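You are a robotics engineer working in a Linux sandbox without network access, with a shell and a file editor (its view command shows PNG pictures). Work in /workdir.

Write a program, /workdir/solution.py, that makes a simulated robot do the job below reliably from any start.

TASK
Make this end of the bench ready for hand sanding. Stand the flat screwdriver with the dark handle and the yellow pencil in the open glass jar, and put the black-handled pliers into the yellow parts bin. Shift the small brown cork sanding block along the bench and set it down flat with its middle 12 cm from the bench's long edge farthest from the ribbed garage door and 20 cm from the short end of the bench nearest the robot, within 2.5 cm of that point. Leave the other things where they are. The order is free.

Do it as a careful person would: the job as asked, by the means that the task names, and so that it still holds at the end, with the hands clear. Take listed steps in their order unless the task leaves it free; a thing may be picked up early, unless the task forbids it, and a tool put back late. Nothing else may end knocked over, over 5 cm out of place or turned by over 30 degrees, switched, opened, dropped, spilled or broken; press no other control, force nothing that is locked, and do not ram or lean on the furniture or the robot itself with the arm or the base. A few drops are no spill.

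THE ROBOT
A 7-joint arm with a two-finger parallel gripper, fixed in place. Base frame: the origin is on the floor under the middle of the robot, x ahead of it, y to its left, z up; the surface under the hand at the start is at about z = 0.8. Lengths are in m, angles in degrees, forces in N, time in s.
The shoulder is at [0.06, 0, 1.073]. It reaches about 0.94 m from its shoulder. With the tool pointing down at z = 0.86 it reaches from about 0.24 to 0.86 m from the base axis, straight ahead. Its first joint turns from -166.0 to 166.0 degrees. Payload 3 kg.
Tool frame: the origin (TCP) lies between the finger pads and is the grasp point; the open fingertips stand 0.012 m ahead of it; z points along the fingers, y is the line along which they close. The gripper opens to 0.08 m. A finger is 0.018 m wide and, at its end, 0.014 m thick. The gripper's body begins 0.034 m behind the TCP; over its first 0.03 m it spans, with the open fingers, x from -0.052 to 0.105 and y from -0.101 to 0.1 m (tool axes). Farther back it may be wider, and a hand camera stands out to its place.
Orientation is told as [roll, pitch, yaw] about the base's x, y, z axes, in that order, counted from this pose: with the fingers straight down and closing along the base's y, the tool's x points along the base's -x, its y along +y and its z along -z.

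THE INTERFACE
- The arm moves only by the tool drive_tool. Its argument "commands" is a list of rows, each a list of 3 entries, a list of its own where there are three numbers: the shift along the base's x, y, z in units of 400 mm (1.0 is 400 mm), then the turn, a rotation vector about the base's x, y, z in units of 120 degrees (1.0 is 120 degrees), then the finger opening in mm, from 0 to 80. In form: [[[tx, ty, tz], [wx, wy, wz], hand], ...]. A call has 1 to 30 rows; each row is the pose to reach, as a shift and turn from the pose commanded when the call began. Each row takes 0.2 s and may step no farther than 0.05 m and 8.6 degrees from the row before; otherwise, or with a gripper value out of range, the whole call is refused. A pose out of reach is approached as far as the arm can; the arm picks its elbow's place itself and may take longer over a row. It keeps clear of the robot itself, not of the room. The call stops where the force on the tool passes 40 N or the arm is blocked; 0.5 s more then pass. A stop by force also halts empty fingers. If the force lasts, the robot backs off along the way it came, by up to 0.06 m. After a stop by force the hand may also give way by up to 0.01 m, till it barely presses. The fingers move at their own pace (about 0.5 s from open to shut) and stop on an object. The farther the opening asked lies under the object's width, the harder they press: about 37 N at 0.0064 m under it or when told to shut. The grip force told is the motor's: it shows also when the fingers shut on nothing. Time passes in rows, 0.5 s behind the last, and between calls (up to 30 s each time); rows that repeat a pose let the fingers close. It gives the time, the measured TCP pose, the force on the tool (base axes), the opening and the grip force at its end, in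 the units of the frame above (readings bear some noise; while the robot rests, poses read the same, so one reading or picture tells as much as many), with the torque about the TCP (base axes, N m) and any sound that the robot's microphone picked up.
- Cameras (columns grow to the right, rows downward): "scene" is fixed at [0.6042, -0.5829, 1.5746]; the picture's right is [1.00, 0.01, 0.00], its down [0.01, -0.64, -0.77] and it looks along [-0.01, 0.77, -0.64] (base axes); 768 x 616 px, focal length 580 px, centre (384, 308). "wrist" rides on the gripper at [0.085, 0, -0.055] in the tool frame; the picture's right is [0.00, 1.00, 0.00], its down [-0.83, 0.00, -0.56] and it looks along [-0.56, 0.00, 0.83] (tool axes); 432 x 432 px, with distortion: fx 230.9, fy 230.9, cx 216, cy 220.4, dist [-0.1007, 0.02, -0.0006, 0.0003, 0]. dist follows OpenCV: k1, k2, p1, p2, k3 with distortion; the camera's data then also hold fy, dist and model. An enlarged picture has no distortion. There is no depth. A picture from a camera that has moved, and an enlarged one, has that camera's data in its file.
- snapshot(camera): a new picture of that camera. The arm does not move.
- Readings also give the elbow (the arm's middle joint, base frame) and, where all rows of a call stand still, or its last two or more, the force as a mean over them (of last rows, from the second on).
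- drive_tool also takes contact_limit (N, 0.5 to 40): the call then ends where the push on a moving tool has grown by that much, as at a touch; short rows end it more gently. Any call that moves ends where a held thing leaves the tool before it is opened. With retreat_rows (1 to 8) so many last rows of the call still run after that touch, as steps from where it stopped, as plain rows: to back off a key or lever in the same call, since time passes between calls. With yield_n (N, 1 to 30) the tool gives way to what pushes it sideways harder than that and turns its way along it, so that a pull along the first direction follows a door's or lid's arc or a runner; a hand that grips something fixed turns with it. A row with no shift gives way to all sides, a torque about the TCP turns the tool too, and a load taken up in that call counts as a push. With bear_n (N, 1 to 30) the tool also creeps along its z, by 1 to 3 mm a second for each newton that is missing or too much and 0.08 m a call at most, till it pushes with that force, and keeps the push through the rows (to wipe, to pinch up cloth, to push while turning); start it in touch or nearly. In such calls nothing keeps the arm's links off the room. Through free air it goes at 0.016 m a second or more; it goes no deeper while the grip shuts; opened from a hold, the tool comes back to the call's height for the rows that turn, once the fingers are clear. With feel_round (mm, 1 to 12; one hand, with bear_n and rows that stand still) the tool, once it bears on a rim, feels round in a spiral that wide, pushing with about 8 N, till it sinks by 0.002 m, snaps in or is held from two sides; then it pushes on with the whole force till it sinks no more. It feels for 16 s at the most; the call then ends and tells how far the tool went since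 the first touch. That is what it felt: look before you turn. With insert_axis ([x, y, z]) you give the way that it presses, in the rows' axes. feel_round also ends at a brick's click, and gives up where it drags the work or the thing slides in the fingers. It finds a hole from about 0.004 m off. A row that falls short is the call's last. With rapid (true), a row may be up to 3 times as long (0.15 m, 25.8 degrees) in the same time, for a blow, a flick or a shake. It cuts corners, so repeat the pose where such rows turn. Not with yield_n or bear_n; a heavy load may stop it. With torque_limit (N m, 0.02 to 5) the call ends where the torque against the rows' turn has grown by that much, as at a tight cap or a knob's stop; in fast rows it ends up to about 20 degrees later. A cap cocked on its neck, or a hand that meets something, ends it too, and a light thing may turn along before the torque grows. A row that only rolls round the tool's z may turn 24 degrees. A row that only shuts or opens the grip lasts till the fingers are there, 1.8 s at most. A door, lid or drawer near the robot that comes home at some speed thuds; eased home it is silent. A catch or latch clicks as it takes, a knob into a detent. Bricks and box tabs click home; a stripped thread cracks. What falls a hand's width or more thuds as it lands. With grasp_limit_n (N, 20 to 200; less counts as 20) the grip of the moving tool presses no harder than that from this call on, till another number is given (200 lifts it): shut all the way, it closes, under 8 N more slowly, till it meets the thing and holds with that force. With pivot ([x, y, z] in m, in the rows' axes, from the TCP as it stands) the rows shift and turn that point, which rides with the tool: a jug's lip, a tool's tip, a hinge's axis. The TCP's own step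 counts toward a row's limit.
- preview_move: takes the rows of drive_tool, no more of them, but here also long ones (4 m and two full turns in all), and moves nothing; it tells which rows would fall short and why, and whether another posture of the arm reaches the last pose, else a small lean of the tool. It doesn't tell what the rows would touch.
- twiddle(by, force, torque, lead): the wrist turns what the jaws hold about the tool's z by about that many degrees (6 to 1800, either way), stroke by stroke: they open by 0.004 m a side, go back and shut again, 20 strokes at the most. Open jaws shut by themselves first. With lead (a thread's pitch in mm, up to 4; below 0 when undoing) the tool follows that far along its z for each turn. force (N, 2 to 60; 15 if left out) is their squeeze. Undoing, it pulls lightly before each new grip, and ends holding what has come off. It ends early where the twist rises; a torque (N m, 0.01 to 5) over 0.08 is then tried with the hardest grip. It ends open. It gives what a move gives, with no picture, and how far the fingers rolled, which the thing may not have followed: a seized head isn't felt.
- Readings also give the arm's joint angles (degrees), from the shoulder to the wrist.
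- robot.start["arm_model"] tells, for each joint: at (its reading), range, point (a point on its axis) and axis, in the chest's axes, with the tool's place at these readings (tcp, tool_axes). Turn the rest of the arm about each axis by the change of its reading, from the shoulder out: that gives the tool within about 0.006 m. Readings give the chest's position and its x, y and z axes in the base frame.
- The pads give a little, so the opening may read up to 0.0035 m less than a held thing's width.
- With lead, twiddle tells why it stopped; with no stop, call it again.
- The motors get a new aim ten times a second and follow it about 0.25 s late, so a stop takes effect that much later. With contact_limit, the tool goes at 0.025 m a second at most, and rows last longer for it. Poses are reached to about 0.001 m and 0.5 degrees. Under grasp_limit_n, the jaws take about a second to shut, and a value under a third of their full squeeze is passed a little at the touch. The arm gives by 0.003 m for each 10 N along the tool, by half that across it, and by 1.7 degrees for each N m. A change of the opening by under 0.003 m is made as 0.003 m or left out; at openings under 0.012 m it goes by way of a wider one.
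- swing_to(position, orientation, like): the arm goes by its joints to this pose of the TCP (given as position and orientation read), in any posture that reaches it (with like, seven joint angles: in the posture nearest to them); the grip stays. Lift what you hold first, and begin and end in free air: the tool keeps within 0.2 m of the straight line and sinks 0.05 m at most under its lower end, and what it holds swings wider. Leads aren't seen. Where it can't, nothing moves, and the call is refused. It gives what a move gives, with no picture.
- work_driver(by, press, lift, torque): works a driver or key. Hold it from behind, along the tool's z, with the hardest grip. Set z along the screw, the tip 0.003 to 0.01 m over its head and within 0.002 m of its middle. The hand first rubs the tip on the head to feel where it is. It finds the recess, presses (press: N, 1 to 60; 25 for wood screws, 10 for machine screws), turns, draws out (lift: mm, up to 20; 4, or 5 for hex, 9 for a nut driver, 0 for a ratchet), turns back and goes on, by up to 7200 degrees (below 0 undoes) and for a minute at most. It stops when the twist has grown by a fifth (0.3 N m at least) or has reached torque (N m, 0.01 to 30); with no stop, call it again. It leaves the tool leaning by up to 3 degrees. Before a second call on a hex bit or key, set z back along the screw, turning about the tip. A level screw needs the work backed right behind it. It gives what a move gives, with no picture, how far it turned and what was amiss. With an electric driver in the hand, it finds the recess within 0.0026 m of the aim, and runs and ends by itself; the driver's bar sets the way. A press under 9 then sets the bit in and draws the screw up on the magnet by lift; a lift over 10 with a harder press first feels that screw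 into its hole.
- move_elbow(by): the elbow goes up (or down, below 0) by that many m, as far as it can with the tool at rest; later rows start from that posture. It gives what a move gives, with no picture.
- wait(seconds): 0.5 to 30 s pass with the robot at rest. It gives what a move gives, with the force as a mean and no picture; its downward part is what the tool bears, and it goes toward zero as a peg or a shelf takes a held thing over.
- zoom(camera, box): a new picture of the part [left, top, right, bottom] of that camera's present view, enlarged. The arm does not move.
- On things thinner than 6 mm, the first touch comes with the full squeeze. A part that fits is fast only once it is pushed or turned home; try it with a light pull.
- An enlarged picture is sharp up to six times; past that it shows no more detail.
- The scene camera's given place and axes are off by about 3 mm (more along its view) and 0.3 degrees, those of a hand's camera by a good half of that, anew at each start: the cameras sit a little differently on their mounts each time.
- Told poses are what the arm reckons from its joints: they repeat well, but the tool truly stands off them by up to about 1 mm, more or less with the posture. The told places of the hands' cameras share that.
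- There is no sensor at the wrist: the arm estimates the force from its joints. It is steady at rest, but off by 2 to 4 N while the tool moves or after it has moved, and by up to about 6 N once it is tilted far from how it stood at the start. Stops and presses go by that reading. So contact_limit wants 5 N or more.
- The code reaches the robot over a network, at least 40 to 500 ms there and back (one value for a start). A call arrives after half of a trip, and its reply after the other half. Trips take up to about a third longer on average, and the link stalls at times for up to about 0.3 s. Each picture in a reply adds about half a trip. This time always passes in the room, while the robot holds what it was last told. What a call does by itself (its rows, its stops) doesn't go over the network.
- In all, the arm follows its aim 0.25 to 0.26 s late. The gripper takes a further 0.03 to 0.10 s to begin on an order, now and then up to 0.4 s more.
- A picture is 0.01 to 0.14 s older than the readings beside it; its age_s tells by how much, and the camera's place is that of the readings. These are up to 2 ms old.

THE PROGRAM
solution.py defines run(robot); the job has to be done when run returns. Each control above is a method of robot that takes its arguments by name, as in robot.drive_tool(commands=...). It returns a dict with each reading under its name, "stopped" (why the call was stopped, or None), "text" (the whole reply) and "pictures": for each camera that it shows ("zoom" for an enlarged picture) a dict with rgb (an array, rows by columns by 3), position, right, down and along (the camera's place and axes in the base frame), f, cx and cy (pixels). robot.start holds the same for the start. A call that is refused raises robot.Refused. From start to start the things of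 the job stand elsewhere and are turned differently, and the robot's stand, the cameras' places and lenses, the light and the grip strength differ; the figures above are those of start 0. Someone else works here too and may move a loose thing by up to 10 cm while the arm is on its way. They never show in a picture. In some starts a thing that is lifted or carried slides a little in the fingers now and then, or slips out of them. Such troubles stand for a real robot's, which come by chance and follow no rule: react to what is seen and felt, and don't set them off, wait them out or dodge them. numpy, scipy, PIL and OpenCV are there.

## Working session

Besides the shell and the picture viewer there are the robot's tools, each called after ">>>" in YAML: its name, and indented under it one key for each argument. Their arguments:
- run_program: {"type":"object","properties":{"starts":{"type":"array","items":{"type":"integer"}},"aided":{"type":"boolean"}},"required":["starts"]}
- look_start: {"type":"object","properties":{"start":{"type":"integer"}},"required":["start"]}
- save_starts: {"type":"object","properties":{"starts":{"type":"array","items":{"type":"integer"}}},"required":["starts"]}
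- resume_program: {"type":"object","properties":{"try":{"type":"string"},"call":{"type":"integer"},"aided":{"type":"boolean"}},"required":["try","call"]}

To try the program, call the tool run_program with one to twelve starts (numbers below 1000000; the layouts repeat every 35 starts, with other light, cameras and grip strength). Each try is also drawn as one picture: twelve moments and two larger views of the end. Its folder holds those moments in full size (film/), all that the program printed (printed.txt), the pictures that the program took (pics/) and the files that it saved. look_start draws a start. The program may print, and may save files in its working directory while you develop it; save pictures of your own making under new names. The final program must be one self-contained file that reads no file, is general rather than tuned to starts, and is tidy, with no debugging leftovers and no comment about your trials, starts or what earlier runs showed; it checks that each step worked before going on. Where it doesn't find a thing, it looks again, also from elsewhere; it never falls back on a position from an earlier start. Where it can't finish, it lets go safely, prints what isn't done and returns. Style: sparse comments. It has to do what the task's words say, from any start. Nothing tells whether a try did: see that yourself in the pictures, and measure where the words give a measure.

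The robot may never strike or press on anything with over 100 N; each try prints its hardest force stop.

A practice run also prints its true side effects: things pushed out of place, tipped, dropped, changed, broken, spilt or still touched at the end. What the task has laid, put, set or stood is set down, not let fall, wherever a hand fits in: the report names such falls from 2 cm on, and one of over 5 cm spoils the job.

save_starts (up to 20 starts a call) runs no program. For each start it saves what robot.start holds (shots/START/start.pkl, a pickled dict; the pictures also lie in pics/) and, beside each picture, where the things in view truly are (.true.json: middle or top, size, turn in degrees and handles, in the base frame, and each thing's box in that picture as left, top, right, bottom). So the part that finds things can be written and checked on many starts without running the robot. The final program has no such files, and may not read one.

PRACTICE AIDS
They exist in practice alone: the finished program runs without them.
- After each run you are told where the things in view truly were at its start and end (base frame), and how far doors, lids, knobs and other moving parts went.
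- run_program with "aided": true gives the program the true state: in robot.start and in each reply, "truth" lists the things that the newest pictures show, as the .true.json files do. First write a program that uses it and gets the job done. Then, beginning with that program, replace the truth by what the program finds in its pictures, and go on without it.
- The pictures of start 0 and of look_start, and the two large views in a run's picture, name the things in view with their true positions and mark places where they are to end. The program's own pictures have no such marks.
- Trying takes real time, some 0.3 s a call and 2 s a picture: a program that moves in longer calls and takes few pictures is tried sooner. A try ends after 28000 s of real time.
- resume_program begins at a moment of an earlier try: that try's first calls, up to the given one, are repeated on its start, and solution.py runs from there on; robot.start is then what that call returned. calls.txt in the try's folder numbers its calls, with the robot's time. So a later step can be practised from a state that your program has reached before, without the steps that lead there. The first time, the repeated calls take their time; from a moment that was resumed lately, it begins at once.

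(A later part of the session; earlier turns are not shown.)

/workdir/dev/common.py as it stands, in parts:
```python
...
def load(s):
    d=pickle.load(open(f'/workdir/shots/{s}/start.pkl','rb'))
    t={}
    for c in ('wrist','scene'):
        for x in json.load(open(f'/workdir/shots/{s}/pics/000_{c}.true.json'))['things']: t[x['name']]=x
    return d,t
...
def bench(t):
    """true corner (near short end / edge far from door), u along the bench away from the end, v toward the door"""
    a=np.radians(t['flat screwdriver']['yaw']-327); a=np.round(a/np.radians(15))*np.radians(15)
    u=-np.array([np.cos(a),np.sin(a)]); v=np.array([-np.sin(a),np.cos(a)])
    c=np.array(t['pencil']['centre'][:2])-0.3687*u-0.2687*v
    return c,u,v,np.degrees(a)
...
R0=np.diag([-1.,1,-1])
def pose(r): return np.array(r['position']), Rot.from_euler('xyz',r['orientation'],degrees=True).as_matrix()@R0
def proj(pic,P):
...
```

View /workdir/dev/a.png

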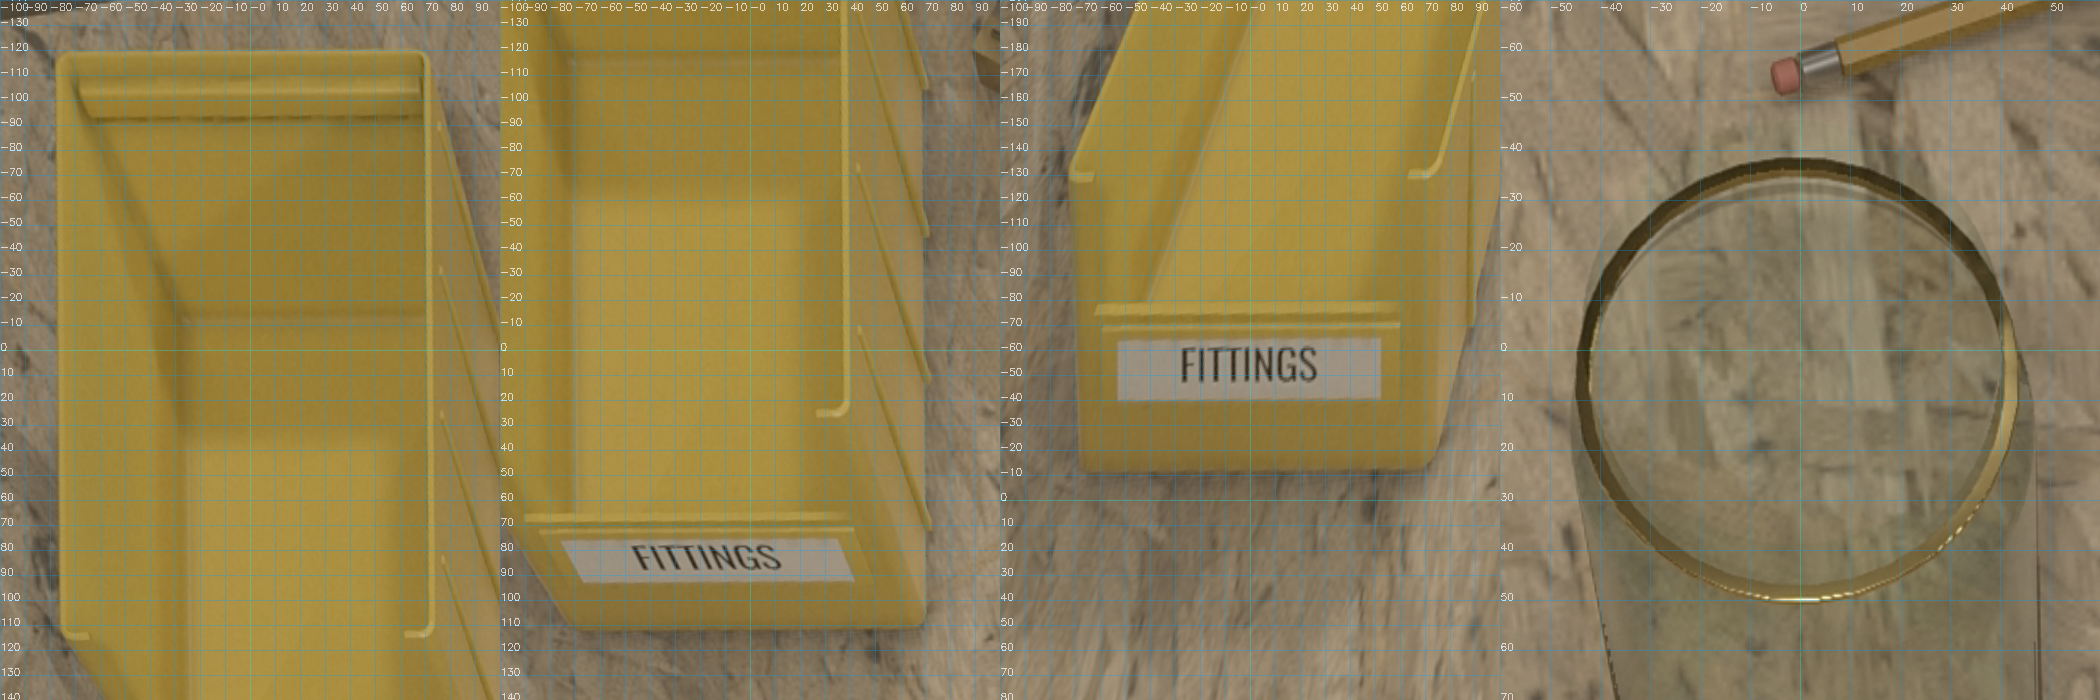

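View /workdir/dev/b.png

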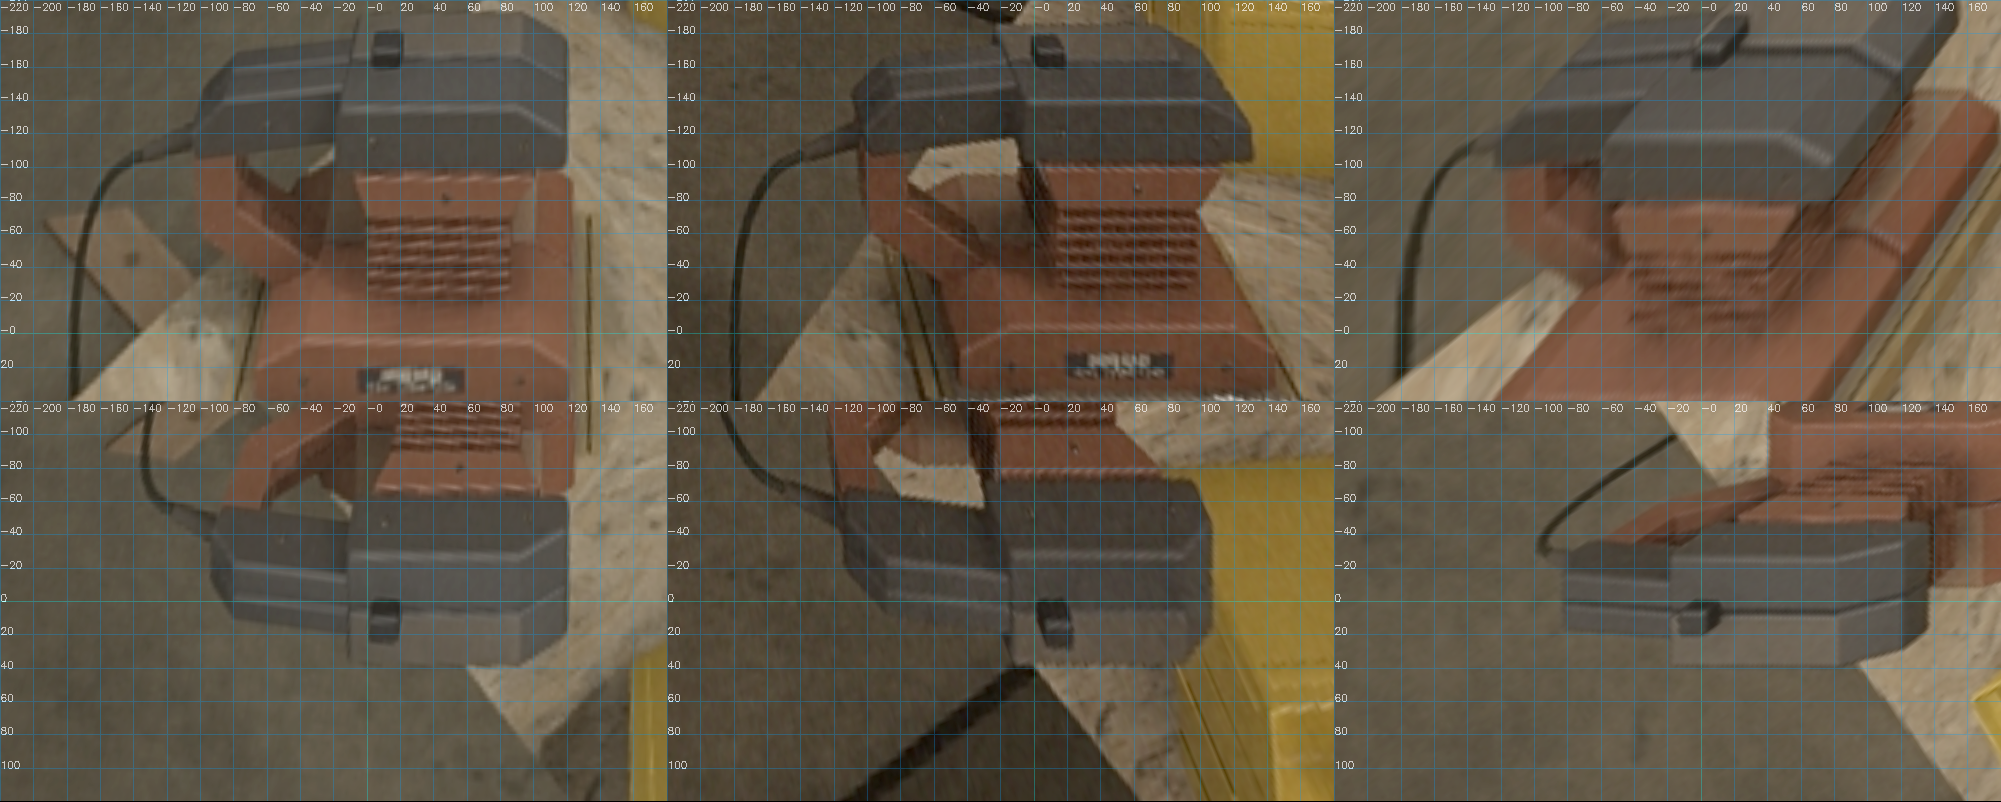

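```bash
mkdir -p /workdir/src; cd /workdir/src; cat > a_head.py <<'E'
"""Tidy the end of the bench: pencil and screwdriver into the jar, pliers into the bin, cork block to its place."""
import cv2
import numpy as np
from scipy import ndimage, optimize
from scipy.spatial.transform import Rotation

UP = np.array([0.0, 0.0, 1.0])
TOOL_DOWN = np.diag([-1.0, 1.0, -1.0])

BENCH_Z = 0.8
BENCH_WIDTH = 0.8
GOAL_FROM_END, GOAL_FROM_EDGE = 0.20, 0.12
JAR_HEIGHT, JAR_FLOOR, JAR_MOUTH, JAR_RIM, JAR_RADIUS = 0.158, 0.007, 0.041, 0.0428, 0.048
BIN_LENGTH, BIN_WIDTH, BIN_HEIGHT, BIN_LIP, BIN_FLOOR = 0.235, 0.15, 0.125, 0.07, 0.003
BLOCK_LENGTH, BLOCK_WIDTH, BLOCK_HEIGHT = 0.11, 0.062, 0.03


class Trouble(Exception):
    """A step did not work out; the job may try it again."""


# ---------------------------------------------------------------- geometry

def turn(axis, angle):
    """Rigid transforms for turns about the x, y or z axis."""
    angle = np.asarray(angle, float)
    i, j = {"x": (1, 2), "y": (2, 0), "z": (0, 1)}[axis]
    out = np.tile(np.eye(4), angle.shape + (1, 1))
    out[..., i, i] = out[..., j, j] = np.cos(angle)
    out[..., j, i], out[..., i, j] = np.sin(angle), -np.sin(angle)
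    return out


def shift(x=0.0, y=0.0, z=0.0):
    offset = np.stack(np.broadcast_arrays(x, y, z), -1)
    out = np.tile(np.eye(4), offset.shape[:-1] + (1, 1))
    out[..., :3, 3] = offset
    return out


def frame(rotation, position):
    out = np.eye(4)
    out[:3, :3], out[:3, 3] = rotation, position
    return out


def flat(x, y, heading=0.0):
    """Frame on the bench top."""
    return shift(x, y, BENCH_Z) @ turn("z", heading)


def heading(pose):
    return np.arctan2(pose[..., 1, 0], pose[..., 0, 0])


def apply(pose, points):
    return np.asarray(points) @ np.swapaxes(pose[..., :3, :3], -1, -2) + pose[..., None, :3, 3]


def unit(v):
    return v / np.maximum(np.linalg.norm(v, axis=-1, keepdims=True), 1e-9)


def rotvec(a, b):
    """Rotation vector, in base axes, that turns pose a into pose b."""
    return Rotation.from_matrix(b[..., :3, :3] @ np.swapaxes(a[..., :3, :3], -1, -2)).as_rotvec()


def apart(a, b):
    return np.linalg.norm(b[..., :3, 3] - a[..., :3, 3], axis=-1), np.linalg.norm(rotvec(a, b), axis=-1)


def blend(a, b, t):
    return frame(Rotation.from_rotvec(t * rotvec(a, b)).as_matrix() @ a[:3, :3], (1 - t) * a[:3, 3] + t * b[:3, 3])


def combos(*values):
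    return [v.ravel() for v in np.meshgrid(*values, indexing="ij")]


def span(low, high, step):
    return np.linspace(low, high, int(np.ceil(abs(high - low) / step - 1e-6)) + 1)


def circle(count):
    angle = np.arange(count) * 2 * np.pi / count
    return np.c_[np.cos(angle), np.sin(angle), np.zeros(count)]

E
cat > b_arm.py <<'E'

# ---------------------------------------------------------------- arm

class Kinematics:
    def __init__(self, start):
        model = start["arm_model"]
        chest = frame(np.array(start["chest axes"]).T, start["chest position"])
        self.points = apply(chest, model["point"])
        self.axes = unit(np.array(model["axis"]) @ chest[:3, :3].T)
        self.tool = chest @ frame(Rotation.from_matrix(np.array(model["tool_axes"]).T).as_matrix(), model["tcp"])
        self.at = np.radians(model["at"])
        self.low, self.high = np.radians(model["range"]).T
        self.low[3] = np.radians(44)  # the elbow stays short of full stretch
        self.shoulder = self.points[1]

    def forward(self, q):
        """Tool poses, joint points and joint axes for rows of joint angles."""
        pose = np.tile(np.eye(4), (len(q), 1, 1))
        points, axes = [], []
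        for point, axis, angle in zip(self.points, self.axes, (q - self.at).T):
            points.append(pose[:, :3, :3] @ point + pose[:, :3, 3])
            axes.append(pose[:, :3, :3] @ axis)
            step = np.tile(np.eye(4), (len(q), 1, 1))
            step[:, :3, :3] = Rotation.from_rotvec(angle[:, None] * axis).as_matrix()
            step[:, :3, 3] = point - step[:, :3, :3] @ point
            pose = pose @ step
        return pose @ self.tool, np.stack(points, 1), np.stack(axes, 1)

    def bearing(self, points):
        return np.arctan2(points[..., 1] - self.shoulder[1], points[..., 0] - self.shoulder[0])

    def solve(self, poses, seed=None):
        """Elbow-up joint angles for the poses, and how awkward each is (infinite when out of reach)."""
        if seed is None:
            bearing = self.bearing(poses[:, :3, 3] - 0.2 * poses[:, :3, 2])
            r = poses[:, :3, :3] @ TOOL_DOWN
            yaw = np.arctan2(r[:, 1, 0] - r[:, 0, 1], r[:, 0, 0] + r[:, 1, 1])
            middle = (self.low[6] + self.high[6]) / 2
            q = np.tile(np.radians([0.0, 10, 0, 105, 0, 65, 0]), (len(poses), 1))
            q[:, 0], q[:, 6] = bearing, (bearing - yaw - middle + np.pi) % (2 * np.pi) - np.pi + middle
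        else:
            q = np.array(np.broadcast_to(seed, (len(poses), 7)))
        for step in range(36):
            tool, points, axes = self.forward(q)
            error = np.c_[poses[:, :3, 3] - tool[:, :3, 3], 0.3 * rotvec(tool, poses)]
            jacobian = np.concatenate([np.cross(axes, tool[:, None, :3, 3] - points), 0.3 * axes], 2)
            ease = -q * np.array([0, 0, 0.5, 0, 0.08, 0, 0]) * (step < 26)
            error -= np.einsum("nji,nj->ni", jacobian, ease)
            normal = np.swapaxes(jacobian, 1, 2) @ jacobian + 1e-4 * np.eye(6)
            move = ease + (jacobian @ np.linalg.solve(normal, error[..., None]))[..., 0]
            q = np.clip(q + move / np.maximum(1, np.abs(move).max(1, keepdims=True) / 0.3), self.low, self.high)
        distance, angle = apart(self.forward(q)[0], poses)
        room = np.degrees(np.minimum(q - self.low, self.high - q))
        cost = (np.maximum(0, 1 - room / [25, 25, 25, 14, 25, 60, 35]) ** 2 @ [1, 1, 1, 1, 1, 3, 2]
                + 0.2 * q[:, 4] ** 2 + 0.2 * q[:, 2] ** 2)
        reached = (distance < 0.001) & (angle < 0.01) & (np.delete(room, 3, 1).min(1) > 6)
        return q, np.where(reached, cost, np.inf)

    def links(self, q):
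        """Points on the underside of the wrist and forearm."""
        _, points, axes = self.forward(q)
        elbow, wrist, side = points[:, 3], points[:, 5], axes[:, 5]
        balls = [(wrist + k * side, 0.058) for k in (-0.075, 0, 0.075)]
        balls += [(wrist + t * (elbow - wrist) + k * side, 0.05) for t in (0.25, 0.5, 0.8) for k in (-0.06, 0.06)]
        shell = np.vstack([circle(10), circle(8) * 0.7 - UP * 0.71, -UP])
        return np.concatenate([centre[:, None] + radius * shell for centre, radius in balls], 1)


class Arm:
    def __init__(self, robot):
        self.robot = robot
        self.kinematics = Kinematics(robot.start)
        self.grip = 0.08
        self.read(robot.start)

    def read(self, reply, aim=None):
        orientation = Rotation.from_euler("xyz", reply["orientation"], degrees=True).as_matrix()
        self.pose = frame(orientation @ TOOL_DOWN, reply["position"])
        self.joints = np.radians(reply["joint angles"])
        self.opening = reply["opening"]
        self.force = np.array(reply["wrist_force"])
        self.aim = self.pose
        if aim is not None and not reply["stopped"] and self.is_at(aim):
            self.aim = aim
        return reply["stopped"]

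    def is_at(self, pose):
        distance, angle = apart(self.pose, pose)
        return distance < 0.005 and angle < 0.035

    def rows(self, poses):
        return [[((p[:3, 3] - self.aim[:3, 3]) / 0.4).tolist(), (np.degrees(rotvec(self.aim, p)) / 120).tolist(),
                 float(np.clip(self.grip * 1000, 0, 80))] for p in poses]

    def follow(self, poses, step=0.035, **options):
        """Drive through the poses; gives the reason if the arm stopped early."""
        path, last = [], self.aim
        for pose in poses:
            distance, angle = apart(last, pose)
            count = int(max(distance / step, angle / np.radians(7))) + 1
            path += [blend(last, pose, (k + 1) / count) for k in range(count)]
            last = pose
        while path:
            part = path[:30]
            part = part[:next((k for k, p in enumerate(part) if apart(self.aim, p)[1] > 2.9), 30)]
            path = path[len(part):]
            stopped = self.read(self.robot.drive_tool(commands=self.rows(part), **options), part[-1])
            if stopped:
                return stopped
            if not self.is_at(part[-1]):
                self.read(self.robot.wait(seconds=0.5), part[-1])
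                if not self.is_at(part[-1]):
                    return "the arm fell short"
        return None

    def set_grip(self, opening):
        self.grip = opening
        self.follow([self.aim] * 4)

    def swing(self, pose, joints):
        angles = Rotation.from_matrix(pose[:3, :3] @ TOOL_DOWN).as_euler("xyz", degrees=True)
        try:
            reply = self.robot.swing_to(position=pose[:3, 3].tolist(), orientation=angles.tolist(),
                                        like=np.degrees(joints).tolist())
        except self.robot.Refused as refusal:
            return str(refusal)
        return self.read(reply, pose) or (None if self.is_at(pose) else "the arm fell short")

E
cat > c_shapes.py <<'E'

# ---------------------------------------------------------------- shapes

def tapered_box(levels, step):
    """Surface points of a solid given as (z, x_low, x_high, y_low, y_high) levels."""
    levels = np.array(levels, float)
    points = []
    for k, (a, b) in enumerate(zip(levels, levels[1:])):
        ts = span(0, 1, step / abs(b[0] - a[0]))
        for t in ts:
            z, x0, x1, y0, y1 = a + t * (b - a)
            x, y = combos(span(x0, x1, step), span(y0, y1, step))
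            cap = (k == 0 and t == 0) or (k == len(levels) - 2 and t == 1)
            keep = cap | np.isin(x, (x0, x1)) | np.isin(y, (y0, y1))
            points.append(np.c_[x, y, np.full(len(x), z)][keep])
    return np.vstack(points)


FINGER = tapered_box([(0.012, -0.009, 0.009, 0, 0.0148), (-0.005, -0.009, 0.009, 0, 0.015),
                      (-0.022, -0.0105, 0.0105, 0.012, 0.0265), (-0.034, -0.0105, 0.0105, 0.012, 0.0265)], 0.0065)
HAND_BODY = np.vstack([
    tapered_box([(-0.034, -0.019, 0.019, -0.1, 0.1), (-0.05, -0.023, 0.023, -0.104, 0.104)], 0.009),
    tapered_box([(-0.06, -0.025, 0.025, -0.104, 0.104), (-0.1, -0.032, 0.032, -0.104, 0.104),
                 (-0.16, -0.04, 0.04, -0.1, 0.1)], 0.022),
    tapered_box([(-0.044, -0.053, -0.03, -0.017, 0.017), (-0.084, -0.053, -0.03, -0.017, 0.017)], 0.01),
    tapered_box([(-0.048, 0.085, 0.1, -0.014, 0.014), (-0.06, 0.073, 0.107, -0.014, 0.014),
                 (-0.09, 0.073, 0.107, -0.014, 0.014)], 0.012),
    [(0.03 + 0.045 * t, y, -0.087 + 0.02 * t) for t in span(0, 1, 0.2) for y in (-0.006, 0.006)],
    np.vstack([0.048 * circle(14) + z * UP for z in span(-0.1, -0.29, 0.03)]),
])
PAD_Z = 0.0035
CAMERA = frame(np.array([[0, 1, 0], [-0.829, 0, -0.559], [-0.559, 0, 0.829]]).T, [0.085, 0, -0.055])


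def hand_points(opening):
    finger = FINGER + [0, opening / 2, 0]
    return np.vstack([finger, finger * [1, -1, 1], HAND_BODY])


class Tool:
    """A long thing made of tubes, each a list of (x, y, radius) stations; +x is its working end."""

    def __init__(self, name, tubes, axis_height, pitch=0.0):
        self.name = name
        self.tubes = [np.array(t, float) for t in tubes]
        self.resting = shift(z=axis_height) @ turn("y", pitch)
        self.reach = max(t[:, 0].max() for t in self.tubes)
        self.balls = np.vstack([np.c_[[np.interp(span(t[0, 0], t[-1, 0], 0.004), t[:, 0], c) for c in t.T]].T
                                for t in self.tubes])

    def points(self, grow=0.0):
        around = np.roll(circle(8), 1, axis=1)
        return np.vstack([[x, y, 0] + (r + grow) * around for x, y, r in self.balls[::2].tolist() + [self.balls[-1]]])

    def width(self, x):
        near = self.balls[np.abs(self.balls[:, 0] - x) < 0.008]
        return 2 * (np.abs(near[:, 1]) + near[:, 2]).max() if len(near) else 0.0


PENCIL = Tool("pencil", [[(-0.0735, 0, 0.0036), (0.057, 0, 0.0038), (0.0735, 0, 0.0008)]], 0.0037)
SCREWDRIVER = Tool("screwdriver", [[
    (-0.1075, 0, 0.009), (-0.103, 0, 0.0135), (-0.085, 0, 0.0157), (-0.043, 0, 0.0157), (-0.02, 0, 0.0108),
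    (-0.006, 0, 0.0125), (0.003, 0, 0.008), (0.005, 0, 0.003), (0.1075, 0, 0.003)]], 0.0125, np.radians(3))
PLIERS = Tool("pliers", [
    [(-0.0865, 0.0205 * k, 0.0058), (-0.04, 0.0208 * k, 0.0062), (-0.01, 0.0185 * k, 0.0066),
     (0.013, 0.0145 * k, 0.0068), (0.016, 0.0135 * k, 0.004), (0.036, 0.007 * k, 0.005),
     (0.069, 0.0062 * k, 0.0062), (0.0865, 0.0035 * k, 0.0035)] for k in (-1, 1)], 0.0075)

# Boxes (x_low, x_high, y_low, y_high, height) in the thing's own frame.
BLOCK_BOXES = [(-BLOCK_LENGTH / 2, BLOCK_LENGTH / 2, -BLOCK_WIDTH / 2, BLOCK_WIDTH / 2, BLOCK_HEIGHT)]
SANDER_BOXES = [(-0.085, 0.138, -0.058, 0.058, 0.07), (-0.02, 0.12, -0.042, 0.042, 0.177),
                (-0.115, 0, -0.025, 0.025, 0.165), (-0.2, -0.11, -0.015, 0.015, 0.13)]
BIN_BOXES = [(-0.1175, 0.1175, -0.075, -0.068, BIN_HEIGHT), (-0.1175, 0.1175, 0.068, 0.075, BIN_HEIGHT),
             (-0.1175, -0.105, -0.075, 0.075, BIN_HEIGHT), (0.11, 0.1175, -0.075, 0.075, BIN_HEIGHT),
             (-0.1175, 0.1175, -0.075, 0.075, BIN_FLOOR)]


class Terrain:
    """Heights of whatever the hand has to stay above."""
    CELL, HALF = 0.002, 1.3

    def __init__(self):
        self.heights = np.full((int(2 * self.HALF / self.CELL),) * 2, BENCH_Z, np.float32)

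    def window(self, pose, radius):
        """The cells round a pose, and their coordinates in its frame."""
        low = np.clip(((pose[:2, 3] - radius + self.HALF) / self.CELL).astype(int), 0, len(self.heights))
        high = np.clip(low + int(2 * radius / self.CELL) + 2, 0, len(self.heights))
        x, y = np.meshgrid(*[(np.arange(a, b) + 0.5) * self.CELL - self.HALF - c
                             for a, b, c in zip(low, high, pose[:2, 3])], indexing="ij")
        c, s = np.cos(heading(pose)), np.sin(heading(pose))
        return self.heights[low[0]:high[0], low[1]:high[1]], c * x + s * y, c * y - s * x

    def add_boxes(self, pose, boxes, side, top):
        cells, x, y = self.window(pose, 1.5 * np.abs(boxes)[:, :4].max() + side)
        for x0, x1, y0, y1, height in boxes:
            inside = np.hypot(x - np.clip(x, x0, x1), y - np.clip(y, y0, y1)) <= side
            cells[inside] = np.maximum(cells[inside], BENCH_Z + height + (top if height > 0.01 else 0))

    def add_ring(self, pose, inner, outer, height):
        cells, x, y = self.window(pose, outer)
        inside = (np.hypot(x, y) >= inner) & (np.hypot(x, y) <= outer)
        cells[inside] = np.maximum(cells[inside], BENCH_Z + height)

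    def add_tool(self, pose, tool, side, top):
        for centre, radius in zip(apply(pose, tool.balls * [1, 1, 0]), tool.balls[:, 2]):
            self.add_ring(shift(*centre), 0, radius + side, centre[2] - BENCH_Z + radius + top)

    def clearance(self, points):
        """How far each set of points could sink."""
        cell = np.clip(((points[..., :2] + self.HALF) / self.CELL).astype(np.int32), 0, len(self.heights) - 1)
        return (points[..., 2] - self.heights[cell[..., 0], cell[..., 1]]).min(-1)

    def gap(self, poses, points):
        poses, points = poses.reshape(-1, 4, 4).astype(np.float32), points.astype(np.float32)
        return np.concatenate([self.clearance(apply(poses[k:k + 400], points)) for k in range(0, len(poses), 400)]
                              + [np.zeros(0)])

E
cd ../dev; cat > lib.py <<'E'
import glob
from common import *
for f in sorted(glob.glob('/workdir/src/[a-y]_*.py')): exec(compile(open(f).read(),f,'exec'))
E
cat > t_ik.py <<'E'
from lib import *
import time
d,t=load(2); K=Kinematics(d)
print(len(hand_points(.02)))
o,T=pickle.load(open('../runs/004_start5/probe.pkl','rb'))
for r,_ in o[::4]:
    p,R=pose(r); P=frame(R,p)
    f=K.forward(np.radians([r['joint angles']]))[0][0]
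    q,c=K.solve(P[None])
    print(np.round(apart(f,P),4),r['joint angles'],np.degrees(q[0]).round(1),c.round(2))
r,yaw,tl=combos(span(.2,.95,.05),np.radians(span(-180,180,30)),np.radians([0,20,45,60]))
P=shift(r+.06,0,.96)@turn('y',-tl)@turn('z',yaw)@frame(TOOL_DOWN,[0,0,0])
t0=time.time(); q,c=K.solve(P); print(len(P),time.time()-t0)
np.set_printoptions(linewidth=200,precision=1,suppress=True)
c=c.reshape(16,13,4)
for k in (0,2,3): print(c[:,:,k])
E
python3 t_ik.py
```

```text
1194
[0.0005 0.0004] [110.0, -52.8, -77.1, 138.3, -8.0, 52.3, -169.8] [  27.    -8.6   -2.3  134.7   47.9   69.8 -209. ] [inf]
[0.0003 0.0008] [47.0, -9.6, -21.5, 135.1, 45.2, 67.7, -119.5] [  25.6   -8.8   -0.9  134.8   48.    70.  -121.4] [0.14]
[0.0004 0.0023] [20.7, -8.8, 3.8, 134.6, 48.4, 70.4, 58.2] [ 25.6  -8.7  -0.9 134.7  47.8  70.   58.6] [0.14]
[0.0005 0.0018] [31.2, -8.8, -6.3, 134.8, 47.1, 69.4, -30.9] [ 25.5  -8.7  -0.9 134.7  47.8  70.  -31.4] [0.14]
[0.0006 0.0001] [22.2, 17.7, 0.0, 81.7, 0.0, 105.6, 0.0] [ 2.220e+01  1.770e+01 -0.000e+00  8.160e+01 -0.000e+00  1.056e+02
 -1.000e-01] [0.]
[0.0006 0.0026] [13.4, -30.8, 6.7, 136.2, 2.2, 99.4, -3.3] [ 2.150e+01 -3.050e+01 -0.000e+00  1.363e+02  0.000e+00  9.940e+01
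 -1.000e-01] [0.]
[0.0007 0.0016] [-9.8, 16.3, -11.4, 84.8, 3.3, 79.0, -1.9] [-19.4  16.1  -0.   84.8  -0.   78.9   0. ] [0.]
832 0.12135434150695801
[[inf inf inf inf inf inf inf inf inf inf inf inf inf]
 [inf inf inf inf inf inf inf inf inf inf inf inf inf]
 [0.6 inf inf 0.6 0.6 0.6 0.6 0.6 0.6 0.6 0.6 0.6 0.6]
 [0.1 inf inf 0.1 0.  0.  0.  0.  0.  0.  0.  0.  0.1]
 [0.1 inf inf 0.1 0.  0.  0.  0.  0.  0.  0.  0.  0.1]
 [0.1 inf inf 0.1 0.  0.  0.  0.  0.  0.  0.  0.  0.1]
 [0.1 inf inf 0.1 0.  0.  0.  0.  0.  0.  0.  0.  0.1]
 [0.1 inf inf 0.1 0.  0.  0.  0.  0.  0.  0.  0.  0.1]
 [0.1 inf inf 0.1 0.  0.  0.  0.  0.  0.  0.  0.  0.1]
 [0.1 inf inf 0.1 0.  0.  0.  0.  0.  0.  0.  0.  0.1]
 [0.1 inf inf 0.1 0.  0.  0.  0.  0.  0.  0.  0.  0.1]
 [0.1 inf inf 0.1 0.  0.  0.  0.  0.  0.  0.  0.  0.1]
 [inf inf inf inf inf inf inf inf inf inf inf inf inf]
 [inf inf inf inf inf inf inf inf inf inf inf inf inf]
 [inf inf inf inf inf inf inf inf inf inf inf inf inf]
 [inf inf inf inf inf inf inf inf inf inf inf inf inf]]
[[inf inf inf inf inf inf inf inf inf inf inf inf inf]
 [inf inf inf inf inf inf inf inf inf inf inf inf inf]
 [inf inf inf inf inf inf inf inf inf inf inf inf inf]
 [inf inf inf inf inf inf inf inf inf inf inf inf inf]
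 [inf inf inf inf inf inf inf inf inf inf inf inf inf]
 [inf inf inf inf inf inf inf inf inf inf inf inf inf]
 [inf inf inf inf inf inf inf inf inf inf inf inf inf]
 [2.2 inf inf 2.2 2.2 2.2 2.2 2.2 2.2 2.2 2.2 2.2 2.2]
 [1.9 inf inf 1.9 1.9 1.9 1.9 1.9 1.9 1.9 1.9 1.9 1.9]
 [1.6 inf inf 1.6 1.6 1.6 1.6 1.6 1.6 1.6 1.6 1.6 1.6]
 [1.3 inf inf 1.3 1.3 1.3 1.3 1.3 1.3 1.3 1.3 1.3 1.3]
 [1.  inf inf 1.  1.  1.  1.  1.  1.  1.  1.  1.  1. ]
 [0.7 inf inf 0.7 0.7 0.7 0.7 0.7 0.7 0.7 0.7 0.7 0.7]
 [0.4 inf inf 0.4 0.4 0.4 0.4 0.4 0.4 0.4 0.4 0.4 0.4]
 [0.2 inf inf 0.2 0.1 0.1 0.1 0.1 0.1 0.1 0.1 0.1 0.2]
 [inf inf inf inf inf inf inf inf inf inf inf inf inf]]
[[inf inf inf inf inf inf inf inf inf inf inf inf inf]
 [inf inf inf inf inf inf inf inf inf inf inf inf inf]
 [inf inf inf inf inf inf inf inf inf inf inf inf inf]
 [inf inf inf inf inf inf inf inf inf inf inf inf inf]
 [inf inf inf inf inf inf inf inf inf inf inf inf inf]
 [inf inf inf inf inf inf inf inf inf inf inf inf inf]
 [inf inf inf inf inf inf inf inf inf inf inf inf inf]
 [inf inf inf inf inf inf inf inf inf inf inf inf inf]
 [inf inf inf inf inf inf inf inf inf inf inf inf inf]
 [inf inf inf inf inf inf inf inf inf inf inf inf inf]
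 [inf inf inf inf inf inf inf inf inf inf inf inf inf]
 [inf inf inf inf inf inf inf inf inf inf inf inf inf]
 [2.1 inf inf 2.1 2.1 2.1 2.1 2.1 2.1 2.1 2.1 2.1 2.1]
 [1.6 inf inf 1.6 1.5 1.5 1.5 1.5 1.5 1.5 1.5 1.5 1.6]
 [1.  inf inf 1.  0.9 0.9 0.9 0.9 0.9 0.9 0.9 0.9 1. ]
 [inf inf inf inf inf inf inf inf inf inf inf inf inf]]
```

```bash
cd /workdir/src; cat > d_plan.py <<'E'

# ---------------------------------------------------------------- planning

TOOLS = {tool.name: tool for tool in (PENCIL, SCREWDRIVER, PLIERS)}
WIDTHS = {"pencil": 0.0075, "screwdriver": 0.031, "pliers": 0.054, "block": BLOCK_WIDTH}
OPEN_TO_TAKE = {"pencil": 0.026, "screwdriver": 0.052, "pliers": 0.076, "block": 0.08}
OPEN_TO_LEAVE = {"pencil": 0.014, "screwdriver": 0.046, "pliers": 0.066, "block": 0.08}
SAFE_Z = BENCH_Z + 0.2


def body_points(name, grow=0.0):
    if name in TOOLS:
        return TOOLS[name].points(grow)
    x, y = BLOCK_LENGTH / 2 + grow, BLOCK_WIDTH / 2 + grow
    return tapered_box([(0, -x, x, -y, y), (BLOCK_HEIGHT, -x, x, -y, y)], 0.01)


def resting(name):
    return TOOLS[name].resting if name in TOOLS else np.eye(4)


def holds(name, stations, tilts):
    """Tool poses in the frame of a lying thing, for pads at the stations and fingers leaning by the tilts."""
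    station, tilt, flip = combos(stations, np.radians(tilts), (0, np.pi))
    corner = 0.0085 * np.cos(tilt) + 0.009 * np.abs(np.sin(tilt))
    middle = {"pencil": 0, "screwdriver": 0.0145, "pliers": 0, "block": 0.015}[name]
    pads = shift(station, 0, np.maximum(middle, corner + 0.001))
    poses = pads @ turn("y", -tilt) @ turn("z", flip) @ frame(TOOL_DOWN, PAD_Z * UP)
    return np.linalg.inv(resting(name)) @ poses


def lower_end(hold):
    return 1.0 if hold[0, 3] < 0 else -1.0


def into_jar(jar, name, hold):
    """Poses of a tool standing on the jar's floor, and how far each is from leaning at rest."""
    bearing, lean, foot = combos(np.radians(np.arange(0, 360, 12)), np.radians([-16, -8, 0, 6, 12, 17, 21]),
                                 span(-0.024, 0.024, 0.006))
    end = lower_end(hold)
    poses = (jar @ turn("z", bearing) @ shift(foot, 0, JAR_FLOOR + 0.002) @ turn("y", np.pi / 2 - lean)
             @ turn("z", (end < 0) * np.pi) @ shift(-end * TOOLS[name].reach))
    return poses, 0.075 * (np.cos(lean) - np.cos(0.55))


def into_bin(bin_pose, name, hold):
    """Poses of the pliers with one end on the bin's floor, and the height of their middle."""
    bearing, slope, back, side = combos(np.radians([-24, -12, 0, 12, 24, 156, 168, 180, 192, 204]),
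                                        np.radians(span(24, 63, 3)), span(-0.03, 0.03, 0.015), (-0.015, 0, 0.015))
    end = lower_end(hold)
    reach = TOOLS[name].reach
    poses = (bin_pose @ shift(back, side, BIN_FLOOR + 0.008 + reach * np.sin(slope)) @ turn("z", bearing)
             @ turn("y", slope) @ turn("z", (end < 0) * np.pi))
    return poses, reach * np.sin(slope) + 0.1 * np.abs(side) + 0.05 * np.abs(back)


class Planner:
    def __init__(self, kinematics, things):
        self.kinematics = kinematics
        self.things = things

    def terrain(self, without=None, close=None):
        """Everything but one thing, with a margin; a narrow one round the thing that is being worked on."""
        terrain = Terrain()
        terrain.add_ring(shift(*self.kinematics.shoulder), 0, 0.135, 0.5)
        for name, pose in self.things.items():
            side, top = (0.004, 0.004) if name == close else (0.011, 0.008)
            if name == without:
                continue
            if name in TOOLS:
                terrain.add_tool(pose, TOOLS[name], side - 0.003, top - 0.003)
            elif name == "jar":
                terrain.add_ring(pose, 0, JAR_RADIUS, JAR_FLOOR)
                terrain.add_ring(pose, JAR_MOUTH - side, JAR_RADIUS + 0.011, JAR_HEIGHT + top)
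            else:
                boxes = {"bin": BIN_BOXES, "sander": SANDER_BOXES, "block": BLOCK_BOXES}[name]
                terrain.add_boxes(pose, boxes, side, top)
        return terrain

    def posture(self, terrain, poses, rise):
        """Cost of the arm's posture at the poses and at a height above them."""
        q, cost = self.kinematics.solve(poses)
        cost[terrain.clearance(self.kinematics.links(q)) < 0.012] = np.inf
        good = np.isfinite(cost)
        if good.any():
            raised = shift(z=np.broadcast_to(rise, good.shape)[good]) @ poses[good]
            cost[good] = np.maximum(cost[good], self.kinematics.solve(raised, q[good])[1])
        return cost

    def taking(self, name, poses, terrain):
        """Cost of taking the thing with the tool at each of the poses."""
        cost = np.full(len(poses), np.inf)
        free = terrain.gap(poses, hand_points(OPEN_TO_TAKE[name])) > 0
        if free.any():
            cost[free] = self.posture(terrain, poses[free], 0.12)
        return cost

    def putting(self, name, hold, container, terrain):
        """The best tool pose for letting go in a container: (cost, pose, gap under the thing)."""
        poses, settle = (into_jar if container == "jar" else into_bin)(self.things[container], name, hold)
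        fits = terrain.gap(shift(z=0.006) @ poses, body_points(name, 0.003)) > 0
        poses, settle = poses[fits], settle[fits]
        tools = poses @ hold
        near = np.linalg.norm(tools[:, :3, 3] - self.kinematics.shoulder, axis=1) < 0.935
        poses, settle, tools = poses[near], settle[near], tools[near]
        gap = np.maximum(0, -terrain.gap(tools, hand_points(OPEN_TO_LEAVE[name])))
        cost = 100 * (1.5 * gap + settle)
        order = np.argsort(cost)
        order = order[gap[order] < 0.04][:700]
        if not len(order):
            return np.inf, None, None
        tools = shift(z=gap) @ tools
        rise = (JAR_HEIGHT if container == "jar" else BIN_HEIGHT) + 0.02 - gap
        cost = cost[order] + self.posture(terrain, tools[order], rise[order])
        best = order[np.argmin(cost)]
        return cost.min(), tools[best], gap[best]

E
cd ../dev; cat >> lib.py <<'E'
def truth_things(t,bench_=None):
    th={}
    def F(k,dy=0): return flat(*t[k]['centre'][:2],np.radians(t[k]['yaw']+dy))
    if 'pencil' in t: th['pencil']=F('pencil',-90)@PENCIL.resting
    if 'flat screwdriver' in t: th['screwdriver']=F('flat screwdriver')@SCREWDRIVER.resting
    if 'pliers' in t: th['pliers']=F('pliers')@shift(0,0.007)@PLIERS.resting
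    if 'sanding block' in t: th['block']=F('sanding block')
    if 'brush jar' in t: th['jar']=F('brush jar')
    if 'parts bin' in t: th['bin']=F('parts bin',-90)
    if 'sheet sander' in t: th['sander']=F('sheet sander')
    elif bench_ is not None:
        c,u,v,a=bench_; th['sander']=flat(*(c+.1537*u+.3047*v),np.radians(a+142))
    return th
E
cat > t_plan.py <<'E'
from lib import *
import time
for s in (2,4,5,6):
    d,t=load(s); c,u,v,a=bench(t); x=np.array(t['sheet sander']['centre'][:2])-c; print(x@u,x@v,t['sheet sander']['yaw']-a)
for s in range(35):
    d,t=load(s); K=Kinematics(d); th=truth_things(t,bench(t)); pl=Planner(K,th); o=f'{s:2d} '; t0=time.time()
    for name,cont,H in (('pencil','jar',[([-.061],[20,32,45]),([.05],[-20,-32,-45])]),('screwdriver','jar',[([-.085,-.06],[0,15,30,42])]),('pliers','bin',[([-.07],[-15,0,15,30])])):
        hs=np.vstack([holds(name,*h) for h in H])
        tk=pl.taking(name,th[name]@hs,pl.terrain(close=name))
        ter=pl.terrain(without=name,close=cont)
        pt=[pl.putting(name,h,cont,ter) for h in hs]
        pc=np.array([p[0] for p in pt]); tot=tk+pc; k=np.argmin(tot); k2=np.argmin(pc)
        D=lambda k:f's{hs[k][0,3]*1000:.0f} t{np.degrees(np.arcsin(hs[k][0,2])):.0f} {"F" if hs[k][0,0]>0 else "B"} gap{(pt[k][2] or 0)*1000:.0f}'
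        o+=f'| {name[:4]} {tot[k]:.1f} {D(k) if np.isfinite(tot[k]) else ""} (best {pc[k2]:.1f} {D(k2)})'
        th.pop(name)
    hs=holds('block',[0],[-30,-15,0,15,30]); tk=pl.taking('block',th['block']@hs,pl.terrain(close='block'))
    print(o,'| block',tk.min().round(1),f'{time.time()-t0:.0f}s',flush=True)
E
python3 t_plan.py
```

```text
0.0893928214313137 0.3047624458405136 501.99999999999994
0.08970000000000003 0.3046999999999997 501.99999999999994
0.08939282143131376 0.3047624458405136 501.99999999999994
0.08970000000000003 0.3046999999999997 501.99999999999994
 0 | penc inf  (best 0.6 s-63 t45 F gap0)| scre 1.2 s-86 t18 F gap0 (best 1.0 s-87 t45 B gap0)| plie inf  (best 7.4 s-71 t15 B gap0) | block inf 6s
 1 | penc inf  (best 0.6 s-63 t45 F gap0)| scre 1.3 s-60 t3 F gap0 (best 1.0 s-87 t45 B gap0)| plie inf  (best inf s-69 t-15 B gap0) | block 0.1 6s
 2 | penc inf  (best 0.6 s-63 t45 F gap0)| scre 1.1 s-87 t33 F gap0 (best 1.0 s-87 t45 F gap0)| plie inf  (best 6.8 s-71 t15 F gap0) | block 0.0 6s
 3 | penc inf  (best 0.6 s-63 t45 F gap0)| scre 1.2 s-86 t18 F gap0 (best 1.0 s-87 t45 F gap0)| plie 7.6 s-69 t-15 F gap2 (best 7.2 s-69 t-15 B gap0) | block inf 6s
 4 | penc inf  (best 1.0 s-63 t45 F gap0)| scre 1.0 s-87 t33 F gap0 (best 1.0 s-87 t33 F gap0)| plie 4.3 s-72 t30 B gap0 (best 4.3 s-72 t30 B gap0) | block inf 6s
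 5 | penc 2.9 s-62 t20 F gap14 (best 0.6 s-63 t45 F gap0)| scre 1.1 s-87 t33 F gap0 (best 0.9 s-87 t45 F gap0)| plie inf  (best 4.5 s-72 t30 F gap0) | block 0.0 8s
 6 | penc inf  (best 3.4 s-63 t32 F gap14)| scre 1.7 s-85 t3 B gap0 (best 1.1 s-87 t45 B gap0)| plie inf  (best 6.2 s-70 t0 B gap0) | block 0.0 5s
 7 | penc inf  (best 0.6 s-63 t45 F gap0)| scre 1.0 s-87 t45 F gap0 (best 1.0 s-87 t45 F gap0)| plie inf  (best 4.9 s-72 t30 B gap6) | block inf 6s
 8 | penc inf  (best 0.6 s-63 t45 F gap0)| scre 1.2 s-86 t18 B gap0 (best 0.9 s-87 t45 F gap0)| plie inf  (best 4.3 s-72 t30 F gap0) | block 0.0 6s
 9 | penc inf  (best 0.6 s-63 t45 F gap0)| scre 1.1 s-87 t45 F gap0 (best 1.0 s-87 t45 F gap0)| plie inf  (best inf s-69 t-15 B gap0) | block inf 6s
10 | penc inf  (best 0.6 s-63 t45 F gap0)| scre 1.2 s-87 t45 F gap0 (best 1.0 s-87 t45 F gap0)| plie 7.2 s-69 t-15 B gap0 (best 7.2 s-69 t-15 B gap0) | block inf 6s
11 | penc inf  (best 0.6 s-63 t45 F gap0)| scre 1.2 s-60 t3 F gap0 (best 0.9 s-87 t45 B gap0)| plie 4.4 s-72 t30 B gap0 (best 4.3 s-72 t30 B gap0) | block 0.0 6s
12 | penc inf  (best 1.3 s-63 t45 F gap1)| scre 1.2 s-86 t18 B gap0 (best 1.1 s-87 t33 F gap0)| plie inf  (best 5.7 s-72 t30 B gap6) | block 0.0 6s
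13 | penc inf  (best 0.6 s-63 t45 F gap0)| scre 1.2 s-86 t18 F gap0 (best 1.0 s-87 t45 F gap0)| plie 5.9 s-70 t0 F gap1 (best 5.9 s-70 t0 F gap1) | block 0.0 8s
14 | penc inf  (best 0.6 s-63 t45 F gap0)| scre 1.1 s-86 t18 F gap0 (best 1.0 s-87 t45 F gap0)| plie 7.1 s-69 t-15 F gap2 (best 4.7 s-72 t30 B gap0) | block 0.0 8s
15 | penc 2.9 s-62 t20 F gap14 (best 0.9 s-63 t45 F gap0)| scre 1.0 s-87 t33 F gap0 (best 1.0 s-87 t33 F gap0)| plie inf  (best 5.9 s-72 t30 B gap14) | block 0.0 7s
16 | penc inf  (best 0.6 s-63 t45 F gap0)| scre 1.3 s-61 t18 F gap0 (best 1.0 s-87 t45 F gap0)| plie inf  (best 6.6 s-70 t0 B gap0) | block 0.0 8s
17 | penc inf  (best 0.6 s-63 t45 F gap0)| scre 1.1 s-87 t33 F gap0 (best 1.0 s-87 t45 F gap0)| plie inf  (best 4.3 s-72 t30 B gap0) | block 0.0 8s
18 | penc inf  (best 0.6 s-63 t45 F gap0)| scre inf  (best 1.0 s-87 t45 B gap0)| plie 6.1 s-70 t0 F gap1 (best 5.6 s-72 t30 B gap6) | block inf 6s
19 | penc 2.9 s-62 t20 F gap14 (best 0.9 s-63 t45 F gap0)| scre 1.2 s-86 t18 F gap0 (best 1.0 s-87 t33 F gap0)| plie 4.9 s-71 t15 F gap0 (best 4.3 s-72 t30 B gap0) | block 0.0 6s
20 | penc inf  (best 0.6 s-63 t45 F gap0)| scre 1.1 s-86 t18 F gap0 (best 1.0 s-87 t45 F gap0)| plie 5.7 s-70 t0 F gap1 (best 5.0 s-72 t30 B gap0) | block 0.1 6s
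21 | penc 1.5 s-63 t32 F gap6 (best 0.6 s-63 t45 F gap0)| scre inf  (best 1.0 s-87 t45 F gap0)| plie inf  (best 8.2 s-70 t0 B gap0) | block inf 8s
22 | penc inf  (best 0.6 s-63 t45 F gap0)| scre 1.3 s-60 t3 F gap0 (best 1.0 s-87 t45 F gap0)| plie 4.3 s-72 t30 F gap0 (best 4.3 s-72 t30 F gap0) | block 0.0 6s
23 | penc inf  (best 0.6 s-63 t45 F gap0)| scre 1.1 s-86 t18 F gap0 (best 0.9 s-87 t45 B gap0)| plie 4.4 s-72 t30 F gap0 (best 4.3 s-72 t30 B gap0) | block 0.0 6s
24 | penc inf  (best 0.6 s-63 t45 F gap0)| scre 1.2 s-86 t18 F gap0 (best 1.0 s-87 t45 B gap0)| plie 6.7 s-70 t0 F gap0 (best 6.1 s-72 t30 B gap14) | block inf 6s
25 | penc inf  (best 0.9 s-63 t45 F gap0)| scre 1.0 s-87 t33 F gap0 (best 1.0 s-87 t33 B gap0)| plie inf  (best 8.0 s-71 t15 B gap0) | block 0.0 7s
26 | penc inf  (best 0.8 s-63 t45 F gap0)| scre 1.2 s-86 t18 F gap0 (best 0.9 s-87 t45 B gap0)| plie inf  (best 6.6 s-70 t0 B gap0) | block 0.0 6s
27 | penc inf  (best 1.3 s-63 t45 F gap1)| scre 1.2 s-86 t18 F gap0 (best 1.1 s-87 t33 F gap0)| plie inf  (best 6.8 s-70 t0 B gap0) | block 0.0 7s
28 | penc 1.9 s-63 t32 F gap6 (best 1.7 s-63 t45 F gap1)| scre 1.1 s-87 t45 F gap0 (best 1.1 s-87 t45 F gap0)| plie inf  (best 7.7 s-71 t15 F gap0) | block 0.0 6s
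29 | penc inf  (best 0.9 s-63 t45 F gap0)| scre 1.2 s-86 t18 F gap0 (best 1.0 s-87 t33 B gap0)| plie inf  (best 4.3 s-72 t30 B gap0) | block 0.0 6s
30 | penc 0.8 s-63 t45 F gap0 (best 0.6 s-63 t45 F gap0)| scre 1.0 s-87 t45 F gap0 (best 1.0 s-87 t45 B gap0)| plie 6.2 s-70 t0 B gap0 (best 6.1 s-70 t0 B gap0) | block 0.0 8s
31 | penc inf  (best 1.3 s-63 t45 F gap1)| scre 1.2 s-86 t18 B gap0 (best 1.0 s-87 t33 F gap0)| plie inf  (best 4.3 s-72 t30 B gap0) | block inf 7s
32 | penc inf  (best 0.6 s-63 t45 F gap0)| scre inf  (best 1.0 s-87 t45 B gap0)| plie inf  (best 6.3 s-70 t0 B gap0) | block inf 6s
33 | penc 4.1 s-62 t20 F gap16 (best 3.5 s-63 t32 F gap14)| scre 1.5 s-62 t33 B gap0 (best 1.1 s-87 t45 B gap0)| plie 4.3 s-72 t30 F gap0 (best 4.3 s-72 t30 F gap0) | block 0.1 6s
34 | penc inf  (best 0.6 s-63 t45 F gap0)| scre 1.0 s-87 t45 F gap0 (best 1.0 s-87 t45 F gap0)| plie inf  (best 6.4 s-70 t0 B gap0) | block inf 8s
```

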